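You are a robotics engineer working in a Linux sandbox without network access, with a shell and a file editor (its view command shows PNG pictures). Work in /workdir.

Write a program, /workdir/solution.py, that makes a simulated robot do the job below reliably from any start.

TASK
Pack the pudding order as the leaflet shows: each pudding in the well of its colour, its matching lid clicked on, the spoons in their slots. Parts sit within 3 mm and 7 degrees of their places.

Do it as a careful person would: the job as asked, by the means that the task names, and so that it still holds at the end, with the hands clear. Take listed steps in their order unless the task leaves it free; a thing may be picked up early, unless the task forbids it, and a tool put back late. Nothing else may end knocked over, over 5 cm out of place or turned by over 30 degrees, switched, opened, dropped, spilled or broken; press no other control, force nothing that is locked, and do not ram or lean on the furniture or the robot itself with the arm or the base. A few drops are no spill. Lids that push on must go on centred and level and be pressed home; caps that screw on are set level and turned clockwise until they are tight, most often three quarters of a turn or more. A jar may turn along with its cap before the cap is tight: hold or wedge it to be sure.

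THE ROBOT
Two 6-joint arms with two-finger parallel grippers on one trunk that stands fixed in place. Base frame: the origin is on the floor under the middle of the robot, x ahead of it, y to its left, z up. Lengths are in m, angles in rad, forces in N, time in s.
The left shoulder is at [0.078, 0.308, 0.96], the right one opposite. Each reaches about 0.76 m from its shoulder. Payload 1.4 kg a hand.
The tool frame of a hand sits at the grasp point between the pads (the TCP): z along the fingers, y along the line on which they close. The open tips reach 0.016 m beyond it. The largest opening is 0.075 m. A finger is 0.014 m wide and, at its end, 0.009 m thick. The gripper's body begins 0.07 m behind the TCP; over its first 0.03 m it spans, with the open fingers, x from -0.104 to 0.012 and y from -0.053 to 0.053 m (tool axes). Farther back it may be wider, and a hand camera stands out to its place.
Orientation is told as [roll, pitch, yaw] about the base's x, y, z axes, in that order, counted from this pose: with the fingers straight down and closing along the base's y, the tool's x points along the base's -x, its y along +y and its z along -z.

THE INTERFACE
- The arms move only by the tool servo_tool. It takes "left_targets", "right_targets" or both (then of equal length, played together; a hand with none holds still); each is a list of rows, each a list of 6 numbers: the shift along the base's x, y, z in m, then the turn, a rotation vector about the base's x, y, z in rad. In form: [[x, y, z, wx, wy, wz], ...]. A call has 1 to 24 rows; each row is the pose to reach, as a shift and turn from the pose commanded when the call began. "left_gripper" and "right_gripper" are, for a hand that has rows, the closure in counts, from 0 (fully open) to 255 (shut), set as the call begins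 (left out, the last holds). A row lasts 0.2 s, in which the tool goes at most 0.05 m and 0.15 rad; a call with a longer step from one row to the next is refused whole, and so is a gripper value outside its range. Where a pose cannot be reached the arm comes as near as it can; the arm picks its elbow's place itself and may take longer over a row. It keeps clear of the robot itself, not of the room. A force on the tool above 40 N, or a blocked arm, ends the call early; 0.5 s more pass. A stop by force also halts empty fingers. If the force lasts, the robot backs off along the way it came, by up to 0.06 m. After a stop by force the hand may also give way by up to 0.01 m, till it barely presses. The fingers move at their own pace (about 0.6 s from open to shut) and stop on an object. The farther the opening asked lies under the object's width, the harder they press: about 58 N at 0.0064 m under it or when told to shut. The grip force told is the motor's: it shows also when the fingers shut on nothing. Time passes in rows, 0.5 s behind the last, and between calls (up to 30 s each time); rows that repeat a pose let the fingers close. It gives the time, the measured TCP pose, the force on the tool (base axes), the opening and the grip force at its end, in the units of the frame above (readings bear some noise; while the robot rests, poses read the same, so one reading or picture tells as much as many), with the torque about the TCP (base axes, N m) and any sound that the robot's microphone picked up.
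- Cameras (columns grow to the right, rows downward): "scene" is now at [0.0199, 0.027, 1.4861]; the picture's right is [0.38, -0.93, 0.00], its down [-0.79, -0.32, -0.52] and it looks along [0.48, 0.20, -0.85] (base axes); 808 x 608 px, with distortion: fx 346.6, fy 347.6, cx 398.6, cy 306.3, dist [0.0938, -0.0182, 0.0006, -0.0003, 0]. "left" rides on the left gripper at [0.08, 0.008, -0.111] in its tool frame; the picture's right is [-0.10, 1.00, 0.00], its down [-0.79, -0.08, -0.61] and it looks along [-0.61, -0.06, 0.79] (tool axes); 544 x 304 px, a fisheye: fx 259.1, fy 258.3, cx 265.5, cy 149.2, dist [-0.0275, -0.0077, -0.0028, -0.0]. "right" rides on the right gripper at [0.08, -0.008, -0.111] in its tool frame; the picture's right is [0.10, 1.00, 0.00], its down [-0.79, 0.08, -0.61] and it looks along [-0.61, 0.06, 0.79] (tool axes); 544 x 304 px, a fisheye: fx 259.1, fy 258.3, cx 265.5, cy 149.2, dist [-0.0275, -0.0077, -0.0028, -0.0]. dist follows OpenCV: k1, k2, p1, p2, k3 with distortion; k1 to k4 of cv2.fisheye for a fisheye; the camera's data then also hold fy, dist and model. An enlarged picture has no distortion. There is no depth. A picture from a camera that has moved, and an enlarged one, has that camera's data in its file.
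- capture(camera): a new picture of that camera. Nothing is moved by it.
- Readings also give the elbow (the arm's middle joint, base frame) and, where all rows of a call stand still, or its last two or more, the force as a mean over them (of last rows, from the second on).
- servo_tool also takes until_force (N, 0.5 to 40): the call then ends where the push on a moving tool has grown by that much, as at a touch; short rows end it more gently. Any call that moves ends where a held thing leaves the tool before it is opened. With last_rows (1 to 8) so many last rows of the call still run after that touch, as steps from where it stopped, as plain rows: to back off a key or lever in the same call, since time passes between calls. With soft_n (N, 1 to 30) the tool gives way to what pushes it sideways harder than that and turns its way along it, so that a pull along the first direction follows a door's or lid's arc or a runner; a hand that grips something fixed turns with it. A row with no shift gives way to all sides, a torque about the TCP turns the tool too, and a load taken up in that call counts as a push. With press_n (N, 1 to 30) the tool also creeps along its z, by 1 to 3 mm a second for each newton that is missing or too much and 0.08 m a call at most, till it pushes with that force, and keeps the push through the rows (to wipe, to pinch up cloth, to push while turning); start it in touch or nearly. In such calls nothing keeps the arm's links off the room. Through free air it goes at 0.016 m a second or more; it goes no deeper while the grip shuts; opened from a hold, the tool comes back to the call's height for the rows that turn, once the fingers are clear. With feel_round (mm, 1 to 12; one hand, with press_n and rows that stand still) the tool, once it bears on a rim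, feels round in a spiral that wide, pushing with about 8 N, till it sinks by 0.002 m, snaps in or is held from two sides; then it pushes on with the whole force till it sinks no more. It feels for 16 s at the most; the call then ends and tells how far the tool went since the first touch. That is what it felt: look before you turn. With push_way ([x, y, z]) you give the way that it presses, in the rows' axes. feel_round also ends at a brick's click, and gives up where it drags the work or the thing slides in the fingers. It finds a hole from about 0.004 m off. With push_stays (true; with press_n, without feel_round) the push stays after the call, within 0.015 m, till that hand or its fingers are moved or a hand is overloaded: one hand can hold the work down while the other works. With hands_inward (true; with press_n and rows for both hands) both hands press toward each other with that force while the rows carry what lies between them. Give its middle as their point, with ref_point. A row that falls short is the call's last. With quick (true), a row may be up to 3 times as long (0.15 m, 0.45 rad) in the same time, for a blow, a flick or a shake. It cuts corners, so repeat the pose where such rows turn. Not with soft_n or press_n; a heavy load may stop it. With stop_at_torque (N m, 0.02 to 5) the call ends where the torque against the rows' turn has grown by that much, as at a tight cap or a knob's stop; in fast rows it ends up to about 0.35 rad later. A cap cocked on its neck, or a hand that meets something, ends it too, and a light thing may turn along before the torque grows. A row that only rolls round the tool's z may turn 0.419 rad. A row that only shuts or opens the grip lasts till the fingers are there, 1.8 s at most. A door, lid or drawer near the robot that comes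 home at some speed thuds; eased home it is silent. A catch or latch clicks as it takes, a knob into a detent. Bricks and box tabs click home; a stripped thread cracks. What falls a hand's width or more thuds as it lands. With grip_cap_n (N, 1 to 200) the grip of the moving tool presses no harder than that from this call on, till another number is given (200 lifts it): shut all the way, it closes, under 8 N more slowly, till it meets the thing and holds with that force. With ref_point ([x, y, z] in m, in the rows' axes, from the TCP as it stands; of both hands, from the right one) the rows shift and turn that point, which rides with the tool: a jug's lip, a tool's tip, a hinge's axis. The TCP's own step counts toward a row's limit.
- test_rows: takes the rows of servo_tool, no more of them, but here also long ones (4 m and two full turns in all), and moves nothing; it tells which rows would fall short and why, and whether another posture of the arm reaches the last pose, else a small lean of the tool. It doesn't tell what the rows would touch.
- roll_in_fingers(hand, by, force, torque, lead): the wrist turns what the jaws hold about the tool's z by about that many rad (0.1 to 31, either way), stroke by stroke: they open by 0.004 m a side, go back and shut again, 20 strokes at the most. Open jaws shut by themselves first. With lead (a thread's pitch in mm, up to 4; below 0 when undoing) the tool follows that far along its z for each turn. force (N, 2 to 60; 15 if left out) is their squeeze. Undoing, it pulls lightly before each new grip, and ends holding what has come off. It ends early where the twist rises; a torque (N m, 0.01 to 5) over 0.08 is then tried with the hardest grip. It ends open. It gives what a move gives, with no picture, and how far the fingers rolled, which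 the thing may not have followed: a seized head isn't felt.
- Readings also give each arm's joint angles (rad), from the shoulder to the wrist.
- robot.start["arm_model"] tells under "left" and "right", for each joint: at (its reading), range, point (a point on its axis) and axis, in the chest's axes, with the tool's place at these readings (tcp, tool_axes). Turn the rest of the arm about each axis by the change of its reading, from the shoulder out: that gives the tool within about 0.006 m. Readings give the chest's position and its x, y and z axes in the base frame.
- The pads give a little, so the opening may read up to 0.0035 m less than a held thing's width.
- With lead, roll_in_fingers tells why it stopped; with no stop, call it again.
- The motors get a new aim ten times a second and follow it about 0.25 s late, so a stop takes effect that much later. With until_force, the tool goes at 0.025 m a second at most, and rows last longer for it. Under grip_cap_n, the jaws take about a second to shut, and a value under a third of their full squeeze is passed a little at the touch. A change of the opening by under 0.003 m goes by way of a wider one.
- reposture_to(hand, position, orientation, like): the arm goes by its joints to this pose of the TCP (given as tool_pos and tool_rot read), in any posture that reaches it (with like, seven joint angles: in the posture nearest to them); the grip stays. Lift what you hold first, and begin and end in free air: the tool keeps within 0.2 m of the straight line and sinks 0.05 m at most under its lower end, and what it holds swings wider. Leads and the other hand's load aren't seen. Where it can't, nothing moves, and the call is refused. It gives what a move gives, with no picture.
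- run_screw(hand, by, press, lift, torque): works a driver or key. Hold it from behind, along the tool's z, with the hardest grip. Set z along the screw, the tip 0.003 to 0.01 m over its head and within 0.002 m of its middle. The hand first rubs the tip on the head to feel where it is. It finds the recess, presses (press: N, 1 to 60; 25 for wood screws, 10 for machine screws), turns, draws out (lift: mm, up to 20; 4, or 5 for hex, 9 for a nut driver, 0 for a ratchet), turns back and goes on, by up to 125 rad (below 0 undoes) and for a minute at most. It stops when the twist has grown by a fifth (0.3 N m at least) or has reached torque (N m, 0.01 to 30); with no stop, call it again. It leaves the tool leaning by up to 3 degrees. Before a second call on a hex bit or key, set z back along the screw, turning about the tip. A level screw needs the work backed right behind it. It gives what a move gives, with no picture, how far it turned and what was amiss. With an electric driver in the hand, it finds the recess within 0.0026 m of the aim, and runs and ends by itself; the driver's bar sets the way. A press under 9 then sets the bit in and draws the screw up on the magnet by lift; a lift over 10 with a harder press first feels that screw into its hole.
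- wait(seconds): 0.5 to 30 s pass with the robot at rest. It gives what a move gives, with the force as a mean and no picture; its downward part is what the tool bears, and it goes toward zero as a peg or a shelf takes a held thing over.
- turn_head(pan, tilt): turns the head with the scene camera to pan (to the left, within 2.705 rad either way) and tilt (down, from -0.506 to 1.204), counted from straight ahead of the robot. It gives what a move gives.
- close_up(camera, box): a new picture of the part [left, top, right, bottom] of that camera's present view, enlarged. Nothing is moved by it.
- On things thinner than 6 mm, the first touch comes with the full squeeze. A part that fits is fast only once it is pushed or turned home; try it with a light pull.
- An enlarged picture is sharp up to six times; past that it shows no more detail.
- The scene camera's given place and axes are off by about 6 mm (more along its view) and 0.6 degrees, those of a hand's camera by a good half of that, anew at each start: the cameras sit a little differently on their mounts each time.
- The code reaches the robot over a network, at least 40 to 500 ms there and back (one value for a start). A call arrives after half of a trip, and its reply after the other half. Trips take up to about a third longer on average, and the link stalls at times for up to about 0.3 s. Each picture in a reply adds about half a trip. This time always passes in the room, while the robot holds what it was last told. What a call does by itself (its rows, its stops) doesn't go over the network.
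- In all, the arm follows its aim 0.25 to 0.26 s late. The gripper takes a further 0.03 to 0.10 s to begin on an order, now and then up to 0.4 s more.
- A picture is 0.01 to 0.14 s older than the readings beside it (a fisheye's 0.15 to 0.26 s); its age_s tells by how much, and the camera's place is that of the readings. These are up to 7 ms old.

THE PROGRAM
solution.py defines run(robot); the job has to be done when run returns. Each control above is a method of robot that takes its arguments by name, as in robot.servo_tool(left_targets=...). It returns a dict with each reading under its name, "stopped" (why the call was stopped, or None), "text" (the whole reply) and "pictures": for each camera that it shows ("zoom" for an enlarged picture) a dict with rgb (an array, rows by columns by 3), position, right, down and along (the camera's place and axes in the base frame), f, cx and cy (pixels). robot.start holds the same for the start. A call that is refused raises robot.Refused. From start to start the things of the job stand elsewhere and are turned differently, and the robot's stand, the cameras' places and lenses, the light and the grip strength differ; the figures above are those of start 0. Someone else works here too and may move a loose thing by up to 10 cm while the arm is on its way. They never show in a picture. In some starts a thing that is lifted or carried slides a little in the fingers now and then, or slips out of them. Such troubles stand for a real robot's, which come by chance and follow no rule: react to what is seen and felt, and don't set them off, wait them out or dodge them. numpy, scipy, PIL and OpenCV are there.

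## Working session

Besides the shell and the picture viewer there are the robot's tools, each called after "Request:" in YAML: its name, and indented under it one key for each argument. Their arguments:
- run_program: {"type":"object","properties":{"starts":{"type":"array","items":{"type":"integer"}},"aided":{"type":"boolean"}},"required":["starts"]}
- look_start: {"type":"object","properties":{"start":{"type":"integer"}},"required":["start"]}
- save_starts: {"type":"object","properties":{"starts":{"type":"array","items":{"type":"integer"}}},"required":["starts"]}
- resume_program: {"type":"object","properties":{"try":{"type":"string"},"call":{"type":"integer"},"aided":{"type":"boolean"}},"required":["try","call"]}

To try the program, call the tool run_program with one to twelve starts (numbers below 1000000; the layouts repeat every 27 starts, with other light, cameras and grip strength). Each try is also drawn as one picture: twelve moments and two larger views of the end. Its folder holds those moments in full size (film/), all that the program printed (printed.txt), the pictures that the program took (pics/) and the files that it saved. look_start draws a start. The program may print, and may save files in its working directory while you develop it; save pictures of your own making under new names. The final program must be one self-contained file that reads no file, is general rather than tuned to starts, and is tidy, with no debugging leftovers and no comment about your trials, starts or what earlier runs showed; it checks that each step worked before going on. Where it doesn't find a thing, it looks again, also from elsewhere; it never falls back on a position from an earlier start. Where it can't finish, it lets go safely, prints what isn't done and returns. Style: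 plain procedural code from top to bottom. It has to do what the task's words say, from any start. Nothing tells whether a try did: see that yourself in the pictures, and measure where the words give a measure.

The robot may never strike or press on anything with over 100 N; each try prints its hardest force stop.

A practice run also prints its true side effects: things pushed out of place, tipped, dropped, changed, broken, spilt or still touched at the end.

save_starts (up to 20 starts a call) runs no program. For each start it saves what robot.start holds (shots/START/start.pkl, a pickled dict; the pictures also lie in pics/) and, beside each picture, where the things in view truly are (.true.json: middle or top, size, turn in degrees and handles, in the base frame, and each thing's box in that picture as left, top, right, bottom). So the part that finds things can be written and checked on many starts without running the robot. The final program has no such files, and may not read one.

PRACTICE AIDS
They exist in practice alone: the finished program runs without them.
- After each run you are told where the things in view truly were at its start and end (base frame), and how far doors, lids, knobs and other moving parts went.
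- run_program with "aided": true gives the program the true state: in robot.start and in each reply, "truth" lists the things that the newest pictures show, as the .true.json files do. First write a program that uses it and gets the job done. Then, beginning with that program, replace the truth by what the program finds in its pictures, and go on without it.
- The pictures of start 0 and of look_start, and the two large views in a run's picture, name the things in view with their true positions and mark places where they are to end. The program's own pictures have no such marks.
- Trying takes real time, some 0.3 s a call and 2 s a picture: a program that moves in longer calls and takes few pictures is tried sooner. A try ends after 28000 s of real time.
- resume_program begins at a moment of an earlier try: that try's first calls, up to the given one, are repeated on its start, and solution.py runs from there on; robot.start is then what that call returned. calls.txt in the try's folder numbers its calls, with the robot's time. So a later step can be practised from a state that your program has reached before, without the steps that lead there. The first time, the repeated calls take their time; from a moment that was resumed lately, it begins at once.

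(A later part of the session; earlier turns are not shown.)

```bash
cd /workdir; cat src/10_head.py src/20_shapes.py src/30_see.py
```

```text
"""Pack the pudding order in the leaflet's order: spoons, back puddings, front puddings, lids.

Every part is located by fitting a model of its edges to close-up pictures. The same fits tell how far
each hand truly is from its readings, so all goals are worked out as true poses (4x4 matrices in the
base frame) and turned into readings only when an arm moves. Things are named by pairs such as
("cup", "mango"), and world["poses"] holds the pose of each thing whose place is known.
"""
import collections
import functools
import itertools

import cv2
import numpy as np
from scipy.spatial.transform import Rotation

# The kit, in metres. A part's frame has its origin in the middle of its foot and z up. The carrier's x points
# from the wells to the spoon slots. The board's frame is that of the carrier as it is first found.
BOARD_Z, DECK_Z = 0.748, 0.895
BOARD_X, BOARD_Y = (-0.155, 0.265), (-0.38, 0.38)
LEAFLET_X, SHELF_X, SHELF_Z = 0.30, 0.20, 1.243
FLOOR = 0.004
WELLS = {"matcha": (0.0255, 0.046), "mango": (0.0255, -0.046), "cocoa": (-0.0625, -0.046), "berry": (-0.0625, 0.046)}
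SLOTS = [(0.0873, y) for y in (0.06, 0.02, -0.02, -0.06)]
STANDS = [(0.13, y) for y in (0.24, 0.18, -0.18, -0.24)]
HEIGHT = {"cup": 0.060, "lid": 0.014, "spoon": 0.095, "well": 0.028, "slot": 0.032, "stand": 0.028, "plate": 0.009}
LID_SEAT = 0.053
PARTS = ("spoon", "cup", "lid")
CARRIER = ("plate", "well", "slot")
PLATE, BOARD = ("plate", "carrier"), ("board", "kit")
HOME = {"spoon": "slot", "cup": "well", "lid": "cup"}
ORDER = [("spoon", number) for number in range(4)] + [(kind, flavour) for kind in ("cup", "lid") for flavour in WELLS]

# Solid shapes as stacks of rounded blocks: half length, half width, corner radius, bore, bottom, top.
BLOCKS = {"cup": [(0, 0, 0.023, 0, 0, 0.02), (0, 0, 0.025, 0, 0.02, 0.045), (0, 0, 0.027, 0, 0.045, 0.06)],
          "lid": [(0, 0, 0.03, 0, 0, 0.014)],
          "spoon": [(0, 0.003, 0.0015, 0, 0, 0.066), (0, 0.0095, 0.0015, 0, 0.066, 0.095)],
          "well": [(0, 0, 0.033, 0.0228, 0, 0.015), (0, 0, 0.031, 0.0228, 0.015, 0.028)],
          "slot": [(0.0035, 0.0068, 0.003, 0, 0, 0.032)],
          "stand": [(0.0045, 0.0078, 0.003, 0, 0, 0.028)],
          "plate": [(0.115, 0.103, 0, 0, 0, 0.009)],
          "deck": [(0.16, 0.43, 0, 0, 0, DECK_Z)],
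          "base": [(0, 0, 0.08, 0, -0.1, 0.045)]}

# Colours as the logarithm of red, green and blue over those of the board.
COLOURS = {("cup", "matcha"): (-0.52, -0.30, -0.97), ("cup", "mango"): (0.06, -0.16, -1.22),
           ("cup", "berry"): (-0.08, -0.49, -0.33), ("cup", "cocoa"): (-0.55, -0.91, -1.16),
           ("lid", "matcha"): (-0.84, -0.35, -1.01), ("lid", "mango"): (0.09, -0.10, -1.09),
           ("lid", "berry"): (0.10, -0.61, -0.26), ("lid", "cocoa"): (-0.70, -0.98, -1.08),
           ("well", "matcha"): (-1.03, -0.69, -1.15), ("well", "mango"): (-0.22, -0.40, -1.25),
           ("well", "berry"): (-0.37, -1.00, -0.72), ("well", "cocoa"): (-1.01, -1.24, -1.34),
           PLATE: (-0.19, -0.28, -0.44)}

# The arm: link lengths, the wrist's place in the tool frame, the joints' ranges and how far off they may read.
ARMS = ("left", "right")
ARM_BASE = {"left": np.array([0.06, 0.3, 0.96]), "right": np.array([0.06, -0.3, 0.96])}
SHOULDER_OUT, UPPER_ARM, FOREARM, WRIST_LINK = 0.02, 0.264, 0.2522, 0.074
WRIST_IN_TOOL, CAMERA_IN_TOOL = np.array([-0.044, 0.0, -0.166]), np.array([0.08, 0.0, -0.111])
JOINT_LOW = np.array([-2.5, -1.536, 0.035, -1.536, -1.536, -2.059])
JOINT_HIGH = np.array([2.5, 2.059, 3.054, 1.536, 1.536, 2.059])
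JOINT_DOUBT = np.array([0.008, 0.011, 0.017, 0.047, 0.028, 0.035])
RESTING_PLACE = np.array([0.25, 0.0, 0.01])
FULL_OPENING, EMPTY_OPENING = 0.075, 0.0009
LIGHT_GRIP, FULL_GRIP = 18, 200
POINTING_DOWN = np.diag([-1.0, 1.0, -1.0])
UP = np.array([0.0, 0.0, 1.0])


# ---------------------------------------------------------------- poses

def turn(vector):
    return Rotation.from_rotvec(vector).as_matrix()


def turn_vector(matrix):
    return Rotation.from_matrix(matrix).as_rotvec()


def length(vectors):
    return np.linalg.norm(vectors, axis=-1)


def unit(vectors):
    return vectors / (length(vectors)[..., None] + 1e-12)


def wrapped(angle):
    return (angle + np.pi) % (2 * np.pi) - np.pi


def pose_of(position=(0, 0, 0), axes=np.eye(3)):
    pose = np.eye(4)
    pose[:3, :3], pose[:3, 3] = axes, position
    return pose


def squared_up(pose):
    return pose_of(pose[:3, 3], turn(turn_vector(pose[:3, :3])))


def spin(angle):
    return pose_of(axes=turn(UP * angle))


def inverse(pose):
    return pose_of(-pose[:3, 3] @ pose[:3, :3], pose[:3, :3].T)


def placed(pose, points):
    return np.asarray(points) @ pose[:3, :3].T + pose[:3, 3]


def seen_from(pose, points):
    return (points - pose[:3, 3]) @ pose[:3, :3]


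def shifted(poses, shift):
    poses = poses.copy()
    poses[..., :3, 3] += shift
    return poses


def nudged(poses, twists):
    """The poses after a shift and a turn about their own origins, both in base axes."""
    poses = shifted(poses, twists[..., :3])
    poses[..., :3, :3] = turn(twists[..., 3:]) @ poses[..., :3, :3]
    return poses


def twist_between(start, end):
    return np.r_[end[:3, 3] - start[:3, 3], turn_vector(end[:3, :3] @ start[:3, :3].T)]


def heading(pose):
    return np.arctan2(-pose[0, 1], pose[1, 1])


def lean(pose):
    return np.arccos(np.clip(pose[2, 2], -1, 1))


def tool_axes(yaw, tilt):
    """Fingers down, then tilted forward about the line on which they close, then turned about the vertical."""
    return turn(UP * yaw) @ turn([0, -tilt, 0]) @ POINTING_DOWN


def named(poses, *kinds):
    return [name for name in poses if name[0] in kinds]


def middle(poses, name):
    return placed(poses[name], UP * HEIGHT.get(name[0], 0) / 2)


def site_in(poses, holder):
    """A site is a pose for a part and what holds it there; None stands for the board."""
    height = {"stand": 0.0, "slot": FLOOR, "well": FLOOR, "cup": LID_SEAT}[holder[0]]
    return {"pose": poses[holder] @ pose_of(UP * height), "holder": holder}


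def site_on_board(place):
    return {"pose": pose_of([*place[:2], BOARD_Z]), "holder": None}


# ---------------------------------------------------------------- shapes
# An edge sample is a row of five vectors: its point, its direction, a normal that must face the camera and
# one that must not for it to show, and its cue: how the colour on its left differs from that on its right.

TOP, BOTTOM, OUTSIDE, INSIDE, CHAMFER, ANY = (0, 1), (0, -1), (1, 0), (-1, 0), (0.6, 0.8), (0, 0)
BRIGHTER, UNKNOWN = np.ones(3), np.zeros(3)
BIRCH = np.array([0.7, 0.3, -0.65])


def outline(radius, half_x=0.0, half_y=0.0, count=64):
    angles = (np.arange(count) + 0.5) * 2 * np.pi / count
    circle = np.c_[np.cos(angles), np.sin(angles)]
    return np.sign(circle) * (half_x, half_y) + radius * circle


def line_edges(starts, ends, facing, averted, cue):
    counts = np.maximum(1, np.round(length(ends - starts) / 0.002)).astype(int)
    shares = np.concatenate([(np.arange(count) + 0.5) / count for count in counts])[:, None]
    rows = np.stack(np.broadcast_arrays(starts, ends - starts, facing, averted, unit(cue)), 1).repeat(counts, 0)
    rows[:, 0] += shares * rows[:, 1]
    rows[:, 1] = unit(rows[:, 1])
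    return rows


def rim_edges(points, height, facing, averted, cue):
    """A level, counter-clockwise rim. Its normals are given by their outward and upward parts."""
    starts = np.c_[points, np.full(len(points), height)]
    ends = np.roll(starts, -1, 0)
    out = unit(np.cross(ends - starts, UP))
    return line_edges(starts, ends, facing[0] * out + facing[1] * UP, averted[0] * out + averted[1] * UP, cue)


def side_edges(lower, low, upper, high, cue):
    """The silhouettes of a wall between two rims."""
    starts, ends = np.c_[lower, np.full(len(lower), low)], np.c_[upper, np.full(len(upper), high)]
    after = unit(np.cross(np.roll(starts, -1, 0) - starts, ends - starts))
    before = np.roll(after, 1, 0)
    return np.vstack([line_edges(starts, ends, before, after, cue), line_edges(starts, ends, after, before, -cue)])


def slab_edges(points, low, high, cue):
    return np.vstack([rim_edges(points, high, TOP, OUTSIDE, cue), rim_edges(points, high, OUTSIDE, TOP, -cue),
                      rim_edges(points, low, OUTSIDE, BOTTOM, cue), rim_edges(points, low, BOTTOM, OUTSIDE, -cue),
                      side_edges(points, low, points, high, cue)])


def cup_edges(tint):
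    def wall(height):
        return outline(0.0221 + 0.081 * height)

    return np.vstack([rim_edges(outline(0.0254), 0.0548, INSIDE, ANY, tint),
                      rim_edges(outline(0.0257), 0.06, TOP, INSIDE, tint),
                      rim_edges(outline(0.027), 0.0598, TOP, OUTSIDE, UNKNOWN),
                      rim_edges(outline(0.027), 0.0598, OUTSIDE, TOP, UNKNOWN),
                      rim_edges(wall(0.0547), 0.0547, OUTSIDE, ANY, -tint),
                      rim_edges(wall(0.022), 0.022, OUTSIDE, ANY, tint),
                      rim_edges(wall(0.0116), 0.0116, OUTSIDE, ANY, -tint),
                      rim_edges(wall(0.0), 0.001, OUTSIDE, BOTTOM, tint),
                      side_edges(wall(0.022), 0.022, wall(0.052), 0.052, tint)])


def lid_edges(tint):
    top, skirt = outline(0.0282), outline(0.03)
    return np.vstack([rim_edges(top, 0.014, TOP, CHAMFER, tint), rim_edges(top, 0.014, CHAMFER, ANY, UNKNOWN),
                      rim_edges(skirt, 0.0123, CHAMFER, OUTSIDE, tint), rim_edges(skirt, 0.0123, OUTSIDE, ANY, UNKNOWN),
                      rim_edges(skirt, 0, OUTSIDE, BOTTOM, tint), side_edges(skirt, 0.001, skirt, 0.012, tint)])


def well_edges(tint):
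    return np.vstack([rim_edges(outline(0.034), FLOOR, (1, 0.2), ANY, UNKNOWN),
                      side_edges(outline(0.034), FLOOR, outline(0.03), 0.028, UNKNOWN),
                      rim_edges(outline(0.03), 0.028, TOP, ANY, UNKNOWN),
                      rim_edges(outline(0.0269), 0.028, TOP, ANY, -BRIGHTER),
                      rim_edges(outline(0.0245), 0.025, (-0.65, 0.76), ANY, -BRIGHTER),
                      rim_edges(outline(0.018, count=32), FLOOR, TOP, ANY, tint)])


def spoon_edges():
    bowl, tip = np.linspace(-1.149, np.pi + 1.149, 33), np.linspace(-0.0045, 0.0045, 19)
    shape = np.vstack([np.c_[tip, np.interp(np.abs(tip), (0.003, 0.0045), (0, 0.004))],
                       np.c_[0.011 * np.cos(bowl), 0.0787 + 0.0159 * np.sin(bowl)]])
    edges = slab_edges(shape, -0.00125, 0.00125, BIRCH)
    edges[:, :4] = np.roll(edges[:, :4], 1, 2)
    return edges


def finger_edges(side):
    """The outline of a fingertip as the hand's camera sees it; the origin is on the pad."""
    corners = np.array([(-0.02, 0, -0.0028), (-0.006, 0, 0.015), (0.006, 0, 0.0152), (0.006, 0.0023, 0.0152),
                        (0.006, 0.0069, -0.0098), (0.006, 0.012, -0.0225)]) * (1, side, 1)
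    return line_edges(corners[:-1], corners[1:], np.array([1.0, 0, -1]), 0 * UP, side * BRIGHTER)


@functools.cache
def edges_of(name):
    kind, label = name
    tint = np.array(COLOURS.get(name, (0, 0, 0)), float)
    tint -= 0.8 * tint.mean()
    if kind in ("cup", "lid", "well"):
        return {"cup": cup_edges, "lid": lid_edges, "well": well_edges}[kind](tint)
    if kind == "spoon":
        return spoon_edges()
    if kind == "finger":
        return finger_edges(label[1])
    if kind == "stand":
        return slab_edges(outline(0.003, 0.0044, 0.0073, 16), 0, 0.0282, -BRIGHTER)
    if kind == "slot":
        return np.vstack([rim_edges(outline(0.003, 0.0035, 0.0069, 8), 0.0318, TOP, ANY, BRIGHTER),
                          rim_edges(outline(0.001, 0.0031, 0.0062, 4), 0.032, TOP, ANY, -BRIGHTER)])
    edges = rim_edges(outline(0.0123, 0.0901, 0.0777, 24), FLOOR, TOP, ANY, UNKNOWN)
    return edges[(np.abs(edges[:, 0, :2]) > (0.068, 0.056)).all(1)]


def distance_to(kind, points):
    """The distance of points, given in a thing's own frame, from that thing; negative inside it."""
    x, y, z = np.moveaxis(points, -1, 0)
    nearest = np.inf
    for half_x, half_y, radius, bore, bottom, top in BLOCKS[kind]:
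        along, across = np.abs(x) - half_x, np.abs(y) - half_y
        beside = np.hypot(np.maximum(along, 0), np.maximum(across, 0)) + np.minimum(np.maximum(along, across), 0)
        beside = np.maximum(beside - radius, bore - beside) if bore else beside - radius
        above = np.maximum(z - top, bottom - z)
        gap = np.hypot(np.maximum(beside, 0), np.maximum(above, 0)) + np.minimum(np.maximum(beside, above), 0)
        nearest = np.minimum(nearest, gap)
    return nearest


def blocks_view(name, points):
    """Which of these points, given in a thing's own frame, lie inside it."""
    if name[0] != "finger":
        return distance_to(name[0], points) < 0
    x, y, z = np.moveaxis(points * (1, name[1][1], 1), -1, 0)
    return ((z < 0.019) & (z > -0.07) & (x < 0.008) & (x > np.minimum(z - 0.025, 2 * z))
            & (y > -0.0015) & (y < np.maximum(0.0075 - 0.18 * z, 0.005 - 0.45 * z)))


# ---------------------------------------------------------------- pictures

def camera_pose(picture):
    return squared_up(pose_of(picture["position"], np.array([picture["right"], picture["down"], picture["along"]]).T))


def close_up(robot, world, camera, points):
    """An enlarged picture that takes in these points, as far as the camera can see them."""
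    lens, name = robot.start["pictures"][camera], ("camera", camera)
    size, centre = np.array(lens["rgb"].shape[1::-1]), np.array([lens["cx"], lens["cy"]])
    local = seen_from(world["poses"][name], points)
    flat = np.clip(local[:, :2] / np.maximum(local[:, 2:], 0.01), -1.4, 1.4)

    def raw_pixels(spots):
        radius = length(spots)
        bent = np.arctan(radius) if lens["model"] == "fisheye" else radius
        bent = bent * (1 + lens["dist"][0] * bent ** 2 + lens["dist"][1] * bent ** 4)
        return centre + lens["f"] * unit(spots) * bent[:, None]

    low, high = flat.min(0), flat.max(0)
    aim, half = (low + high) / 2, np.maximum((high - low) / 2, 0.1)
    if camera != "scene":
        # A hand's close-up is a square as wide as its box, so a wider box also sees farther up and down.
        aim[1] = np.clip(aim[1], -0.5, 0.5)
        half = np.array([max(half[0], aim[1] - low[1], high[1] - aim[1]), 0.08])
    corners = raw_pixels(aim + half * np.array([(-1, -1), (1, -1), (1, 1), (-1, 1)]))
    box = np.r_[np.clip(corners.min(0), 0, size - 24), np.clip(corners.max(0), 24, size)]
    picture = robot.close_up(camera=camera, box=box.round().astype(int).tolist())["pictures"]["zoom"]
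    return {"camera": name, "given": camera_pose(picture), "f": picture["f"],
            "centre": np.array([picture["cx"], picture["cy"]]),
            "image": cv2.GaussianBlur(picture["rgb"].astype(np.float32) + 8, (0, 0), 0.8)}


def ball(centre, radius):
    return centre + radius * np.vstack([np.eye(3), -np.eye(3)])


def project(poses, view, points):
    local = seen_from(poses[view["camera"]], points)
    return view["f"] * local[..., :2] / np.maximum(local[..., 2:], 1e-3) + view["centre"]


def in_picture(view, pixels, border=4):
    return ((pixels > border) & (pixels < np.array(view["image"].shape[1::-1]) - 1 - border)).all(-1)


def colours_at(view, pixels):
    pixels = pixels.astype(np.float32)
    return cv2.remap(view["image"], pixels[..., 0], pixels[..., 1], cv2.INTER_LINEAR, borderMode=cv2.BORDER_REPLICATE)


def unobstructed(poses, view, points, owner=None):
    """Which points no known thing hides from the camera."""
    rays = poses[view["camera"]][:3, 3] - points
    at_deck_level = points + rays * np.clip((DECK_Z - 0.002 - points[:, 2:]) / np.maximum(rays[:, 2:], 1e-3), 0, 1)
    far, rays, free = length(rays), unit(rays), distance_to("deck", at_deck_level) > 0
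    for name in named(poses, *PARTS, "well", "slot", "stand", "finger"):
        if name == owner and name[0] != "well":
            continue
        offsets = middle(poses, name) - points
        radius = {"finger": 0.075, "slot": 0.021, "stand": 0.02, "well": 0.036}.get(name[0], 0.048)
        closest = np.clip((offsets * rays).sum(1), 0, far)
        near = free & (length(offsets - rays * closest[:, None]) < radius)
        if near.any():
            steps = closest[near, None] + np.arange(-radius, radius, 0.0025)
            steps = np.clip(steps, 0.005 if name == owner else 0.001, far[near, None])
            passed = points[near, None] + steps[..., None] * rays[near, None]
            free[near] = ~blocks_view(name, seen_from(poses[name], passed)).any(1)
    return free


def visible_edges(poses, view, name):
    edges = edges_of(name)
    to_camera = seen_from(poses[name], poses[view["camera"]][:3, 3]) - edges[:, 0]
    edges = edges[((edges[:, 2] * to_camera).sum(1) > 0) & ((edges[:, 3] * to_camera).sum(1) <= 0)
                  & (np.abs((edges[:, 1] * unit(to_camera)).sum(1)) < 0.97)]
    edges = edges[in_picture(view, project(poses, view, placed(poses[name], edges[:, 0])))]
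    return edges[unobstructed(poses, view, placed(poses[name], edges[:, 0]), name)]


def edges_in_picture(poses, view, name, edges):
    """The pixels of edge samples, and the unit normals that point to their left."""
    pixels = project(poses, view, placed(poses[name], edges[:, 0]))
    along = unit(project(poses, view, placed(poses[name], edges[:, 0] + 1e-4 * edges[:, 1])) - pixels)
    return pixels, along[:, ::-1] * (1, -1)


def contrast(steps, cues):
    """How well colour steps (samples, ..., 3) speak for an edge: best if they follow the samples' cues."""
    anyway = np.where(cues.any(1), 0.35, 0.7).reshape(-1, *[1] * (steps.ndim - 2))
    return np.maximum(np.einsum("n...c,nc->n...", steps, cues), anyway * length(steps))


# ---------------------------------------------------------------- fitting
# A mover is a group of things that may be off together, by about so much along and about a frame's axes.
# A match ties edge samples of one thing to the places where one view may show them: for each sample a
# pixel, a normal, and a few offsets along that normal, each with a merit from 0 to 1.


def mover(names, frame, shift, tilt):
    return {"names": list(names), "frame": squared_up(frame), "moved": np.zeros(6),
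            "sigma": np.r_[np.ones(3) * shift, np.ones(3) * tilt]}


def on_board_mover(poses, names, shift, yaw=1e-4):
    return mover(names, pose_of(middle(poses, names[0])), (shift, shift, 0.0002), (0.002, 0.002, yaw))


def nearby_edges(poses, view, name, reach):
    """Match each visible sample to the best edges that lie within that distance of it."""
    edges = visible_edges(poses, view, name)
    if not len(edges):
        return []
    pixels, normals = edges_in_picture(poses, view, name, edges)
    scale = view["f"] / seen_from(poses[view["camera"]], placed(poses[name], edges[:, 0]))[:, 2].mean()
    grain = max(1.0, 0.0003 * scale)
    count = max(6, int(2 * reach * scale / grain)) + 2
    offsets = np.arange(-count, count + 1) / 2
    line = pixels[:, None] + grain * offsets[:, None] * normals[:, None]
    profile = sum(colours_at(view, line + slide * grain * normals[:, None, ::-1] * (1, -1)) for slide in (-1.5, 0, 1.5))
    strength = contrast(2 * (profile[:, 2:] - profile[:, :-2]) / (profile[:, 2:] + profile[:, :-2] + 60), edges[:, 4])
    before, here, after = strength[:, :-2], strength[:, 1:-1], strength[:, 2:]
    merits = np.where((here >= before) & (here > after), np.tanh(np.maximum(here - 0.012, 0) / 0.06), 0)
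    offsets = offsets[2:-2] + (0.25 * (before - after) / np.minimum(before - 2 * here + after, -1e-6)).clip(-0.5, 0.5)
    best = np.arange(len(edges))[:, None], np.argsort(-merits)[:, :5]
    return [{"view": view, "name": name, "points": edges[:, 0], "pixels": pixels, "normals": normals / grain,
             "offsets": offsets[best], "merits": merits[best]}]


def swept_edges(poses, view, names, span):
    """Match these things' edges as one pattern, which may lie up to span away across the line of sight."""
    shown = {name: visible_edges(poses, view, name) for name in names}
    stride = 1 + sum(map(len, shown.values())) // 220
    shown = {name: edges[::stride] for name, edges in shown.items() if len(edges)}
    if not shown:
        return []
    points = np.vstack([placed(poses[name], edges[:, 0]) for name, edges in shown.items()])
    cues = np.vstack([edges[:, 4] for edges in shown.values()]).astype(np.float32)

    # Look at the pattern square on, at one pixel a millimetre.
    eye = poses[view["camera"]]
    sight = unit(seen_from(eye, points)).mean(0)
    distance = np.median(length(points - eye[:3, 3]))
    aimed = turn(unit(np.cross(UP, sight)) * np.arccos(unit(sight)[2]))
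    frontal = {"camera": "frontal", "f": 1000 * distance, "centre": np.zeros(2)}
    posed = {**poses, "frontal": eye @ pose_of(axes=aimed)}
    spots, normals = map(np.vstack, zip(*(edges_in_picture(posed, frontal, *item) for item in shown.items())))

    def original(pixels):
        rays = np.dstack([pixels, np.full(pixels.shape[:2], frontal["f"])]) @ aimed.T
        return view["f"] * rays[..., :2] / np.maximum(rays[..., 2:], 1) + view["centre"]

    steps = int(1000 * span)
    spots = np.clip(spots, -400, 400)
    corner = np.floor(1.2 * spots.min(0).clip(max=0) - steps - 0.2 * np.abs(spots).max() - 2)
    size = 1.2 * spots.max(0).clip(min=0) + steps + 0.2 * np.abs(spots).max() + 3 - corner
    grid = np.dstack(np.meshgrid(np.arange(size[0]), np.arange(size[1]))) + corner
    smooth = {"image": cv2.GaussianBlur(view["image"], (0, 0), 0.5 * view["f"] / frontal["f"])}
    image = cv2.GaussianBlur(np.log(colours_at(smooth, original(grid))), (0, 0), 0.8)
    slopes = [np.lib.stride_tricks.sliding_window_view(slope, (2 * steps + 1, 2 * steps + 1), (0, 1))
              for slope in np.gradient(image, axis=(1, 0))]
    shifts = np.arange(-steps, steps + 1)
    likely = 1 - 0.2 * (shifts ** 2 + shifts[:, None] ** 2) / steps ** 2

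    # A wide pattern is also tried a little turned, nearer and farther.
    extent = np.sqrt((spots ** 2).sum(1).mean())
    count = min(2, int(extent * span / distance / 3))
    variants = np.arange(-count, count + 1) * 0.2 * span / distance / max(count, 1)
    best = (-np.inf,)
    for roll, scale in itertools.product(2 * variants, 1 + variants):
        tried = scale * spots @ turn(UP * roll)[:2, :2]
        columns, rows = np.clip(np.round(tried - corner - steps).astype(int), 0, np.array(slopes[0].shape[1::-1]) - 1).T
        across = sum(slope[rows, columns] * normal[:, None, None, None]
                     for slope, normal in zip(slopes, normals.T.astype(np.float32)))
        score = np.tanh(contrast(np.moveaxis(across, 1, -1), cues) / 0.04).mean(0) * likely
        row, column = np.unravel_index(score.argmax(), score.shape)
        best = max(best, (score.max(), (tried + (shifts[column], shifts[row])).tolist()))
    targets = np.split(original(np.array([best[1]]))[0], np.cumsum([len(edges) for edges in shown.values()]))
    return [{"view": view, "name": name, "points": edges[:, 0], "pixels": pixels, "normals": np.tile(way, (len(edges), 1)),
             "offsets": np.zeros((len(edges), 1)), "merits": np.full((len(edges), 1), 0.1)}
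            for (name, edges), pixels in zip(shown.items(), targets) for way in np.eye(2)]


def misfits(poses, movers, match):
    """How far a match's samples lie from their edges, and how that changes as each mover goes by one sigma."""
    view, normals = match["view"], match["normals"]
    points = placed(poses[match["name"]], match["points"])
    local = seen_from(poses[view["camera"]], points)
    errors = ((project(poses, view, points) - match["pixels"]) * normals).sum(1)[:, None] - match["offsets"]
    pulls = view["f"] / local[:, 2:] * np.c_[normals, -(normals * local[:, :2]).sum(1) / local[:, 2]]
    pulls = pulls @ poses[view["camera"]][:3, :3].T
    slopes = np.zeros((len(points), len(movers), 6))
    for number, one in enumerate(movers):
        if moves(one, match):
            axes, origin = one["frame"][:3, :3], one["frame"][:3, 3]
            slopes[:, number] = moves(one, match) * np.c_[pulls @ axes, np.cross(points - origin, pulls) @ axes] * one["sigma"]
    return errors, slopes.reshape(len(points), -1), match["merits"]


def moves(one, match):
    return (match["name"] in one["names"]) - (match["view"]["camera"] in one["names"])


def settle(poses, movers, matches, tolerances, tries=1):
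    """Move the movers, as little as their sigmas suggest, so that the matches agree. Edges that run close
    together are easily mistaken for each other, so the best of several tries from scattered guesses counts."""
    rows = [misfits(poses, movers, match) for match in matches if any(moves(one, match) for one in movers)]
    if not rows:
        return
    errors, slopes, merits = map(np.vstack, zip(*rows))
    moved, prior = np.concatenate([one["moved"] for one in movers]), np.eye(slopes.shape[1])
    scatter = np.linalg.cholesky(np.linalg.inv(prior / 2 + slopes.T @ slopes / len(slopes) / 36))
    steps = np.random.default_rng(0).normal(size=(tries, len(moved))) @ scatter.T * (np.arange(tries) > 0)[:, None]
    for tolerance in tolerances:
        off = errors + (steps @ slopes.T)[..., None]
        agreement = merits / (1 + (off / tolerance) ** 2) ** 2
        weights = (agreement * (agreement == agreement.max(2, keepdims=True))) / 4
        normal = prior + (slopes.T * weights.sum(2)[:, None]) @ slopes
        steps -= np.linalg.solve(normal, ((weights * off).sum(2) @ slopes + steps + moved)[..., None])[..., 0]
    best = steps[(agreement.max(2).sum(1) / 4 - ((steps + moved) ** 2).sum(1) / 2).argmax()]
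    for one, step in zip(movers, best.reshape(-1, 6)):
        frame = one["frame"] @ pose_of((step * one["sigma"])[:3], turn((step * one["sigma"])[3:]))
        for name in one["names"]:
            poses[name] = frame @ inverse(one["frame"]) @ poses[name]
        one["frame"], one["moved"] = frame, one["moved"] + step


def fit(poses, views, names, movers, sweeps=()):
    """Fit these things to the views. Each sweep (view, names, span) first finds some of them roughly.
    Gives the new poses and, for each camera and thing, how many edge samples should show and how many do."""
    def matched(reach):
        return [match for view in views for name in names for match in nearby_edges(poses, view, name, reach)]

    poses, rough = dict(poses), []
    for view, group, span in sweeps:
        rough = [match for match in rough if match["view"] is not view or match["name"] not in group]
        rough += swept_edges(poses, view, group, span)
        for _ in range(2):
            settle(poses, movers, rough, [np.inf])
    for reach, tries in ((0.007, 120), (0.0035, 40)):
        matches = matched(reach)
        for one in movers:
            settle(poses, [one], matches, (6, 4, 3, 2, 1.5, 1.5), tries)
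    matches = matched(0.0012)
    for _ in range(2):
        settle(poses, movers, matches, (2, 1.5, 1.5))
    support = {(view["camera"][1], name): np.zeros(2) for view in views for name in names}
    for match in matches:
        errors, _, merits = misfits(poses, movers, match)
        support[match["view"]["camera"][1], match["name"]] += len(merits), ((np.abs(errors) < 1.2) & (merits > 0)).any(1).sum()
    return poses, support


def backing(support, camera, names):
    """The share of these things' edge samples that a camera confirmed; small samples count for less."""
    expected, confirmed = sum((support.get((camera, name), 0) for name in names), np.zeros(2))
    return confirmed / max(expected, 0.5 * expected + 12)
```

```bash
cd /workdir; cat src/35_arm.py src/40_find.py
```

```text
# ---------------------------------------------------------------- the arms and their errors

def arm_posture(arm, tools):
    """For an array of tool poses: the joint angles, the reach that is left over, and each joint's axis and place."""
    tool_x, tool_z = tools[:, :3, 0], tools[:, :3, 2]
    wrist = tools[:, :3, 3] + tools[:, :3, :3] @ WRIST_IN_TOOL
    outward = unit((wrist - ARM_BASE[arm]) * (1, 1, 0))
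    sideways = np.cross(UP, outward)

    def raised(angle):
        return np.sin(angle)[:, None] * outward + np.cos(angle)[:, None] * UP

    pitch = np.arctan2((tool_z * outward).sum(1), tool_z[:, 2]) % (2 * np.pi)
    swing = np.arcsin(np.clip((tool_z * sideways).sum(1), -1, 1))
    unrolled = raised(pitch + np.pi / 2)
    roll = np.arctan2((tool_x * np.cross(tool_z, unrolled)).sum(1), (tool_x * unrolled).sum(1))
    near_end, far_end = ARM_BASE[arm] + SHOULDER_OUT * outward, wrist - WRIST_LINK * raised(pitch)
    span = far_end - near_end
    bend = np.arccos(np.clip((length(span) ** 2 - UPPER_ARM ** 2 - FOREARM ** 2) / (2 * UPPER_ARM * FOREARM), -1, 1))
    shoulder = (np.arctan2((span * outward).sum(1), span[:, 2])
                - np.arctan2(FOREARM * np.sin(bend), UPPER_ARM + FOREARM * np.cos(bend)))
    elbow = bend + 0.24
    return {"joints": np.c_[np.arctan2(outward[:, 1], outward[:, 0]), shoulder, elbow, pitch - shoulder - elbow, swing, roll],
            "spare": UPPER_ARM + FOREARM - length(span),
            "axes": np.stack(np.broadcast_arrays(UP, sideways, sideways, sideways, unrolled, tool_z), 1),
            "places": np.stack(np.broadcast_arrays(ARM_BASE[arm], near_end, near_end + UPPER_ARM * raised(shoulder),
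                                                   far_end, wrist, wrist), 1)}


def error_modes(arm, tools):
    """Twists of the tool, each of a likely size, that come from an offset in a joint, the hand or the base.
    The position reads truest where the arm rests, so the shifts from a joint's offset count from there."""
    tools = np.concatenate([tools, [pose_of(ARM_BASE[arm] + RESTING_PLACE, POINTING_DOWN)]])
    posture = arm_posture(arm, tools)
    axes = posture["axes"] * JOINT_DOUBT[:, None]
    shifts = np.cross(axes, tools[:, None, :3, 3] - posture["places"])
    modes = np.zeros((len(tools), 12, 6))
    modes[:, :6] = np.dstack([shifts - shifts[-1], axes])
    modes[:, 6:9, 3:] = 0.012 * tools[:, :3, :3].transpose(0, 2, 1)
    modes[:, 9:, :3] = 0.005 * np.eye(3)
    return modes[:-1]


def trust_in_last_look(hand, readings):
    apart = (length(readings[:, :3, 3] - hand["seen at"][:3, 3]) / 0.25) ** 2
    return np.exp(-apart - ((readings[:, :3, :3] - hand["seen at"][:3, :3]) ** 2).sum((1, 2)) / 3)


def reading_error(world, arm, readings):
    """The twists that lead from readings to true poses: a model fitted to all looks, plus the last one's rest."""
    hand = world[arm]
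    return (np.linalg.solve(hand["normal"], hand["pull"]) @ error_modes(arm, readings)
            + trust_in_last_look(hand, readings)[:, None] * hand["rest"])


def reading_for(world, arm, tools):
    return nudged(tools, -reading_error(world, arm, tools))


def learn_error(world, arm, true_pose):
    hand = world[arm]
    error, modes = twist_between(hand["reading"], true_pose), error_modes(arm, hand["reading"][None])[0]
    weighted = modes / np.repeat([0.003, 0.008], 3) ** 2
    hand["normal"], hand["pull"] = hand["normal"] + weighted @ modes.T, hand["pull"] + weighted @ error
    hand["rest"], hand["seen at"] = error - np.linalg.solve(hand["normal"], hand["pull"]) @ modes, hand["reading"]


def doubt(world, arm):
    """How far off the hand's estimated pose may be: a shift and a turn."""
    hand = world[arm]
    modes = error_modes(arm, hand["reading"][None])[0]
    spread = np.sqrt(np.diag(modes.T @ np.linalg.solve(hand["normal"], modes))).reshape(2, 3).max(1)
    return np.hypot(spread, np.array([0.005, 0.012]) * (1 - 0.6 * trust_in_last_look(hand, hand["reading"][None])))


def fingers(arm):
    return [("finger", (arm, side)) for side in (1, -1)]


def refresh(world):
    """Put the hands, and all that rides on them, where the readings say they truly are."""
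    poses = world["poses"]
    for arm in ARMS:
        hand = world[arm]
        tool = nudged(hand["reading"], reading_error(world, arm, hand["reading"][None])[0])
        poses["hand", arm], poses["camera", arm] = tool, tool @ hand["mount"]
        for name in fingers(arm):
            poses[name] = tool @ pose_of([0, name[1][1] * max(hand["opening"], 0.003) / 2, 0])
        if hand["holds"]:
            poses[hand["holds"]] = tool @ hand["grip"]


def read_pose(reply, arm):
    axes = Rotation.from_euler("xyz", reply[arm + "_tool_rot"]).as_matrix() @ POINTING_DOWN
    return pose_of(reply[arm + "_tool_pos"], axes)


def take_readings(world, reply):
    for arm in ARMS:
        world[arm].update(reading=read_pose(reply, arm), opening=reply[arm + "_gripper_width"])
    refresh(world)


def forget(world, name):
    """Note that a part is not where it was thought to be."""
    world["poses"].pop(name, None)
    world["holder"].pop(name, None)
    world["done"].discard(name)


def new_world(start):
    """All that is known of the room. "holder" tells what a part sits in or on."""
    world = {"poses": {("deck", "robot"): np.eye(4), ("camera", "scene"): camera_pose(start["pictures"]["scene"])},
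             "holder": {}, "done": set(), "snapped": set(), "failed": [], "scene error": np.eye(4)}
    for arm in ARMS:
        world["poses"]["base", arm] = pose_of(ARM_BASE[arm])
        mount = inverse(read_pose(start, arm)) @ camera_pose(start["pictures"][arm])
        world[arm] = {"given mount": mount, "mount": mount, "calibrated": False, "normal": np.eye(12),
                      "pull": np.zeros(12), "rest": np.zeros(6), "seen at": np.eye(4), "holds": None, "grip": None}
    take_readings(world, start)
    return world


# ---------------------------------------------------------------- finding things

CONFIRMED, CLEAR = 0.6, 0.8


class Setback(Exception):
    """A step did not work out; the job goes on from a fresh look."""


def take_view(robot, world, camera, points):
    view = close_up(robot, world, camera, points)
    if camera == "scene":
        world["poses"]["camera", "scene"] = view["given"] @ world["scene error"]
    else:
        world[camera]["reading"] = view["given"] @ inverse(world[camera]["given mount"])
        refresh(world)
    return view


def carrier_poses(plate):
    return {PLATE: plate, **{("well", flavour): plate @ pose_of([*place, 0]) for flavour, place in WELLS.items()},
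            **{("slot", number): plate @ pose_of([*place, 0]) for number, place in enumerate(SLOTS)}}


def board_poses(board):
    return {BOARD: board, **{("stand", number): board @ pose_of([*place, 0]) for number, place in enumerate(STANDS)}}


def packed(world):
    """The parts that sit in the carrier."""
    return [name for name, holder in world["holder"].items() if holder and holder[0] in HOME.values()]


def carrier_guesses(poses, view):
    """Places where four spots differ from the middle between them as the wells' colours do from the pulp."""
    cell, hub = 0.004, np.mean(list(WELLS.values()), 0)
    points = np.dstack(np.broadcast_arrays(*np.meshgrid(np.arange(0.1, 0.9, cell), np.arange(-0.7, 0.7, cell)), BOARD_Z + FLOOR))
    pixels = project(poses, view, points)
    colours, seen = cv2.GaussianBlur(np.log(colours_at(view, pixels)), (0, 0), 1.2), in_picture(view, pixels)
    guesses = []
    for yaw in np.radians(np.arange(-180, 180, 8)):
        misfit = np.where(seen, 0.0, np.inf)
        for flavour, place in WELLS.items():
            step = np.round(turn(UP * yaw)[:2, :2] @ (place - hub) / cell).astype(int)
            off = np.roll(colours, -step, (1, 0)) - colours - np.subtract(COLOURS["well", flavour], COLOURS[PLATE])
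            misfit += ((off - 0.6 * off.mean(2, keepdims=True)) ** 2).sum(2)
        centre = points.reshape(-1, 3)[misfit.argmin()]
        guesses.append((misfit.min(), pose_of([*centre[:2], BOARD_Z]) @ spin(yaw) @ pose_of([*-hub, 0])))
    return [pose for _, pose in sorted(guesses, key=lambda guess: guess[0])[:4]]


def fit_carrier(world, view, guess, span):
    """Fit the carrier and the scene camera's error to a view; keep them if the picture bears them out."""
    poses = {**carrier_poses(guess), **world["poses"]}
    group = named(poses, *CARRIER) + packed(world)
    poses.update({name: guess @ inverse(poses[PLATE]) @ poses[name] for name in group})
    movers = [on_board_mover(poses, group, 0.03, 0.1), mover([view["camera"]], poses[view["camera"]], 0.007, 0.008)]
    poses, support = fit(poses, [view], group, movers, [(view, group, span)] + [(view, group, 0.015)] * (span > 0.05))
    if backing(support, "scene", group) < 0.7:
        return False
    world["poses"].update(poses)
    world["scene error"] = inverse(view["given"]) @ poses[view["camera"]]
    return True


def find_carrier(robot, world):
    """Find the carrier by its colours or, if it has been moved, around its last place."""
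    poses = world["poses"]
    for pan in (None, 0.4, -0.4, 0.0):
        if pan is not None:
            robot.turn_head(pan=pan, tilt=1.0)
        view = take_view(robot, world, "scene", placed(poses["camera", "scene"], [(-0.7, -0.5, 1), (0.7, 0.5, 1)]))
        guesses = [(guess, 0.025) for guess in carrier_guesses(poses, view)]
        guesses += [(poses[PLATE] @ spin(yaw), 0.11) for yaw in (0, 0.2, -0.2, 0.4, -0.4) if PLATE in poses]
        if any(fit_carrier(world, view, *guess) for guess in guesses):
            view = take_view(robot, world, "scene", ball(middle(poses, PLATE), 0.16))
            if fit_carrier(world, view, poses[PLATE], 0.01):
                return poses.update(board_poses(poses.get(BOARD, poses[PLATE])))
    raise Setback("the carrier is not found")


def hues(colours):
    red, green, blue = np.moveaxis(np.asarray(colours), -1, 0)
    return np.stack([red - green, (red + green) / 2 - blue, 0.13 * (red + green + blue)], -1)


def board_grid(poses, cell):
    """A grid of points on the board, and which of them lie clear of the carrier."""
    xs, ys = np.meshgrid(np.arange(*BOARD_X, cell), np.arange(*BOARD_Y, cell))
    points = placed(poses[BOARD], np.dstack([xs, ys, 0 * xs]))
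    return points, distance_to("plate", seen_from(poses[PLATE], points) + UP * FLOOR) > 0


def has_flavour(poses, view, points, flavour):
    """At which points of a grid the view shows a flavour's colour, judged against the colour of the board."""
    grid, bare = board_grid(poses, 0.008)
    pixels = project(poses, view, grid)
    board = np.log(colours_at(view, pixels))[bare & in_picture(view, pixels)]
    if len(board) < 50:
        return np.zeros(points.shape[:2], bool)
    white, pixels = np.median(board[board.sum(1) >= np.median(board.sum(1))], 0), project(poses, view, points)
    hue, samples = hues(np.log(colours_at(view, pixels)) - white), named(COLOURS, "cup", "lid")
    likeness = unit(hue) @ unit(hues([COLOURS[name] for name in samples])).T
    return ((np.array([name[1] for name in samples])[likeness.argmax(2)] == flavour)
            & (likeness.max(2) > 0.85) & (length(hue) > 0.22) & in_picture(view, pixels))


def coloured_spots(poses, view, name):
    """The middles of the largest patches of a part's colour over the board that no known thing accounts for."""
    cell, height = 0.002, 0.7 * HEIGHT[name[0]]
    points, mask = board_grid(poses, cell)
    points += height * UP
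    mask &= has_flavour(poses, view, points, name[1])
    rays = points[mask] - poses[view["camera"]][:3, 3]
    mask[mask] = unobstructed(poses, view, points[mask] - rays * height / rays[:, 2:])
    mask = cv2.morphologyEx(np.pad(mask, 2).astype(np.uint8), cv2.MORPH_CLOSE, np.ones((3, 3)))
    depth, spots = cv2.distanceTransform(mask, cv2.DIST_L2, 3)[2:-2, 2:-2] * cell, []
    while depth.max() > 0.007 and len(spots) < 8:
        spots.append(points.reshape(-1, 3)[depth.argmax()])
        depth[length(points - spots[-1]) < 0.045] = 0
    return spots


def colour_is_right(poses, view, name):
    """Whether most of what shows of a cup's or lid's top has the colour of its flavour."""
    points = placed(poses[name], [(x, y, 0.92 * HEIGHT[name[0]]) for radius in (0.008, 0.016) for x, y in outline(radius, count=16)])
    points = points[in_picture(view, project(poses, view, points)) & unobstructed(poses, view, points, name)]
    return len(points) > 3 and has_flavour(poses, view, points[None], name[1]).mean() > 0.5


def likely_sites(world, view, name):
    """Where a missing part may be: on a spot of its colour, or in a free holder that takes it."""
    poses, (kind, label) = world["poses"], name
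    holders = {"spoon": named(poses, "stand", "slot"), "cup": named(poses, "well")}
    return ([site_on_board(spot) for spot in (coloured_spots(poses, view, name) if kind != "spoon" else ())]
            + [site_in(poses, holder) for holder in holders.get(kind, {("cup", label)} & world["done"])
               if holder not in world["holder"].values()])


def seek(world, views, name):
    """Try a missing part at each likely site, and note it at the one that the views bear out best."""
    poses, best = world["poses"], 0.7
    for view, site in [(view, site) for view in views for site in likely_sites(world, view, name)]:
        tried, loose = {**poses, name: site["pose"]}, not site["holder"]
        movers = [on_board_mover(tried, [name], 0.03) if loose else part_mover(tried, name, site["holder"], True),
                  mover([view["camera"]], poses[view["camera"]], 0.003 if loose else 0.001, 1e-4)]
        tried, support = fit(tried, [view], [name], movers, [(view, [name], 0.03)] * loose)
        share = backing(support, view["camera"][1], [name])
        if share > best and (name[0] == "spoon" or colour_is_right(tried, view, name)):
            best, poses[name], world["holder"][name] = share, tried[name], site["holder"]
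        if best > 0.9:
            break


def part_mover(poses, name, holder, may_sit_high=False):
    """A mover for a part or stand that may be a little off its known pose."""
    if holder is None:
        return on_board_mover(poses, [name], 0.001 if name[0] == "stand" else 0.004)
    if holder[0] == "hand":
        return mover([name], poses[holder], (0.004, 0.002, 0.004), (0.015, 0.06, 0.015))
    return mover([name], poses[name], (0.001, 0.001, 0.003 if may_sit_high else 0.0005), 0.02)


def part_movers(world, names, target=None):
    return [part_mover(world["poses"], name, world["holder"].get(name), name == target) for name in named(names, "stand", *PARTS)]


def adopt(world, poses, support, cameras, names):
    """Keep the fitted poses of the things that a camera confirmed, and tell which these are."""
    confirmed = [name for name in names if max(backing(support, camera, [name]) for camera in cameras) > CONFIRMED]
    world["poses"].update({name: poses[name] for name in confirmed})
    return confirmed


def survey(robot, world):
    """Check the whole board with the scene camera, and seek what is plainly gone. Gives the parts that are seen."""
    poses, camera = world["poses"], ("camera", "scene")
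    halves = [[(x, y, z) for x in BOARD_X for y in (end, -0.1 * end) for z in (0, 0.06)] for end in BOARD_Y]
    for _ in range(3):
        if BOARD in poses:
            views = [take_view(robot, world, "scene", placed(poses[BOARD], half)) for half in halves]
            names, group = named(poses, *CARRIER, "stand", *PARTS), named(poses, *CARRIER) + packed(world)
            movers = [mover([camera], poses[camera], 0.003, 0.004), on_board_mover(poses, group, 0.002, 0.01)]
            fitted, support = fit(poses, views, names, movers + part_movers(world, names))
            if backing(support, "scene", group) > 0.7:
                break
        find_carrier(robot, world)
    else:
        raise Setback("the carrier is not seen clearly")
    poses.update({name: fitted[name] for name in [camera, *group]})
    world["scene error"] = inverse(views[0]["given"]) @ poses[camera]
    seen = adopt(world, fitted, support, ["scene"], named(names, "stand", *PARTS))
    for name in named(names, *PARTS):
        if support["scene", name][0] > 30 and backing(support, "scene", [name]) < (0.35 if name in world["done"] else 0.5):
            forget(world, name)
    missing = [name for name in ORDER if name not in poses]
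    for name in sorted(missing, key=lambda part: part[0]) * 2:
        if name not in poses:
            seek(world, views, name)
    return seen + [name for name in missing if name in poses]


def calibrate_mount(robot, world, arm):
    """Find where the hand's camera truly sits from the outline of the open fingertips."""
    poses, hand, tips = world["poses"], world[arm], fingers(arm)
    view = take_view(robot, world, arm, np.vstack([ball(poses[name][:3, 3], 0.03) for name in tips]))
    near = {name: poses[name] for name in [view["camera"], *tips]}
    near, support = fit(near, [view], tips, [mover([view["camera"]], near[view["camera"]], 0.004, 0.005)], [(view, tips, 0.014)])
    if min(backing(support, arm, [name]) for name in tips) > 0.7:
        hand["mount"] = inverse(poses["hand", arm]) @ near[view["camera"]]
        refresh(world)


def in_sight(poses, arm, name):
    """Whether more than a sliver of a thing is in the hand camera's free line of sight."""
    return unobstructed(poses, {"camera": ("camera", arm)}, placed(poses[name], edges_of(name)[:, 0]), name).mean() > 0.3


def look(robot, world, arm, points, target=None):
    """Fit the hand, what it holds and the things around these points. Gives the things that were confirmed."""
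    hand, held, poses = world[arm], [world[arm]["holds"]] * bool(world[arm]["holds"]), world["poses"]
    around = [name for name in named(poses, *CARRIER, "stand", *PARTS)
              if name not in held and length(middle(poses, name) - np.mean(points, 0)) < 0.25]
    others = [name for name in around if name != target]
    riding = [("hand", arm), ("camera", arm), *fingers(arm), *held]
    # The hand's camera sees a spoon edge on, and little of the board when the hand is nearly level.
    with_scene = named([target, *held] if target else held, "spoon") or poses["hand", arm][2, 2] > -0.65
    best = (-np.inf,)
    for shift, tilt in np.outer((1, 3), doubt(world, arm)):
        span = min(0.05, 2 * (shift + 0.2 * tilt))
        views = [take_view(robot, world, arm, np.vstack([ball(point, span) for point in points]))]
        if with_scene:
            views.append(take_view(robot, world, "scene", ball(np.mean(points, 0), 0.09)))
        sweeps = [(view, around, reach) for view, reach in zip(views, (span, 0.005))] + [(view, held, 0.012) for view in views]
        if target in named(around, *PARTS) and world["holder"][target] is None:
            sweeps.append((views[0], [target], 0.012))
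        for count in sorted({0, len(views), len(sweeps)}, reverse=True):
            movers = [mover(riding, poses["hand", arm], shift, tilt), mover([("camera", "scene")], poses["camera", "scene"], 0.002, 0.003)]
            fitted, support = fit(poses, views, around + held, movers + part_movers(world, around + held, target), sweeps[:count])
            best = max(best, (sum(found - 0.5 * sought for sought, found in support.values()), fitted, support), key=lambda one: one[0])
            if min(backing(support, arm, group) for group in (around, held or around, [target] if target else around)) > CLEAR:
                break
        _, fitted, support = best
        if max(backing(support, arm, others), backing(support, arm, around)) > CONFIRMED:
            learn_error(world, arm, fitted["hand", arm])
            confirmed = adopt(world, fitted, support, [arm, "scene"], around + held)
            if hand["holds"] in confirmed:
                hand["grip"] = inverse(fitted["hand", arm]) @ fitted[hand["holds"]]
            refresh(world)
            return confirmed
    return []
```

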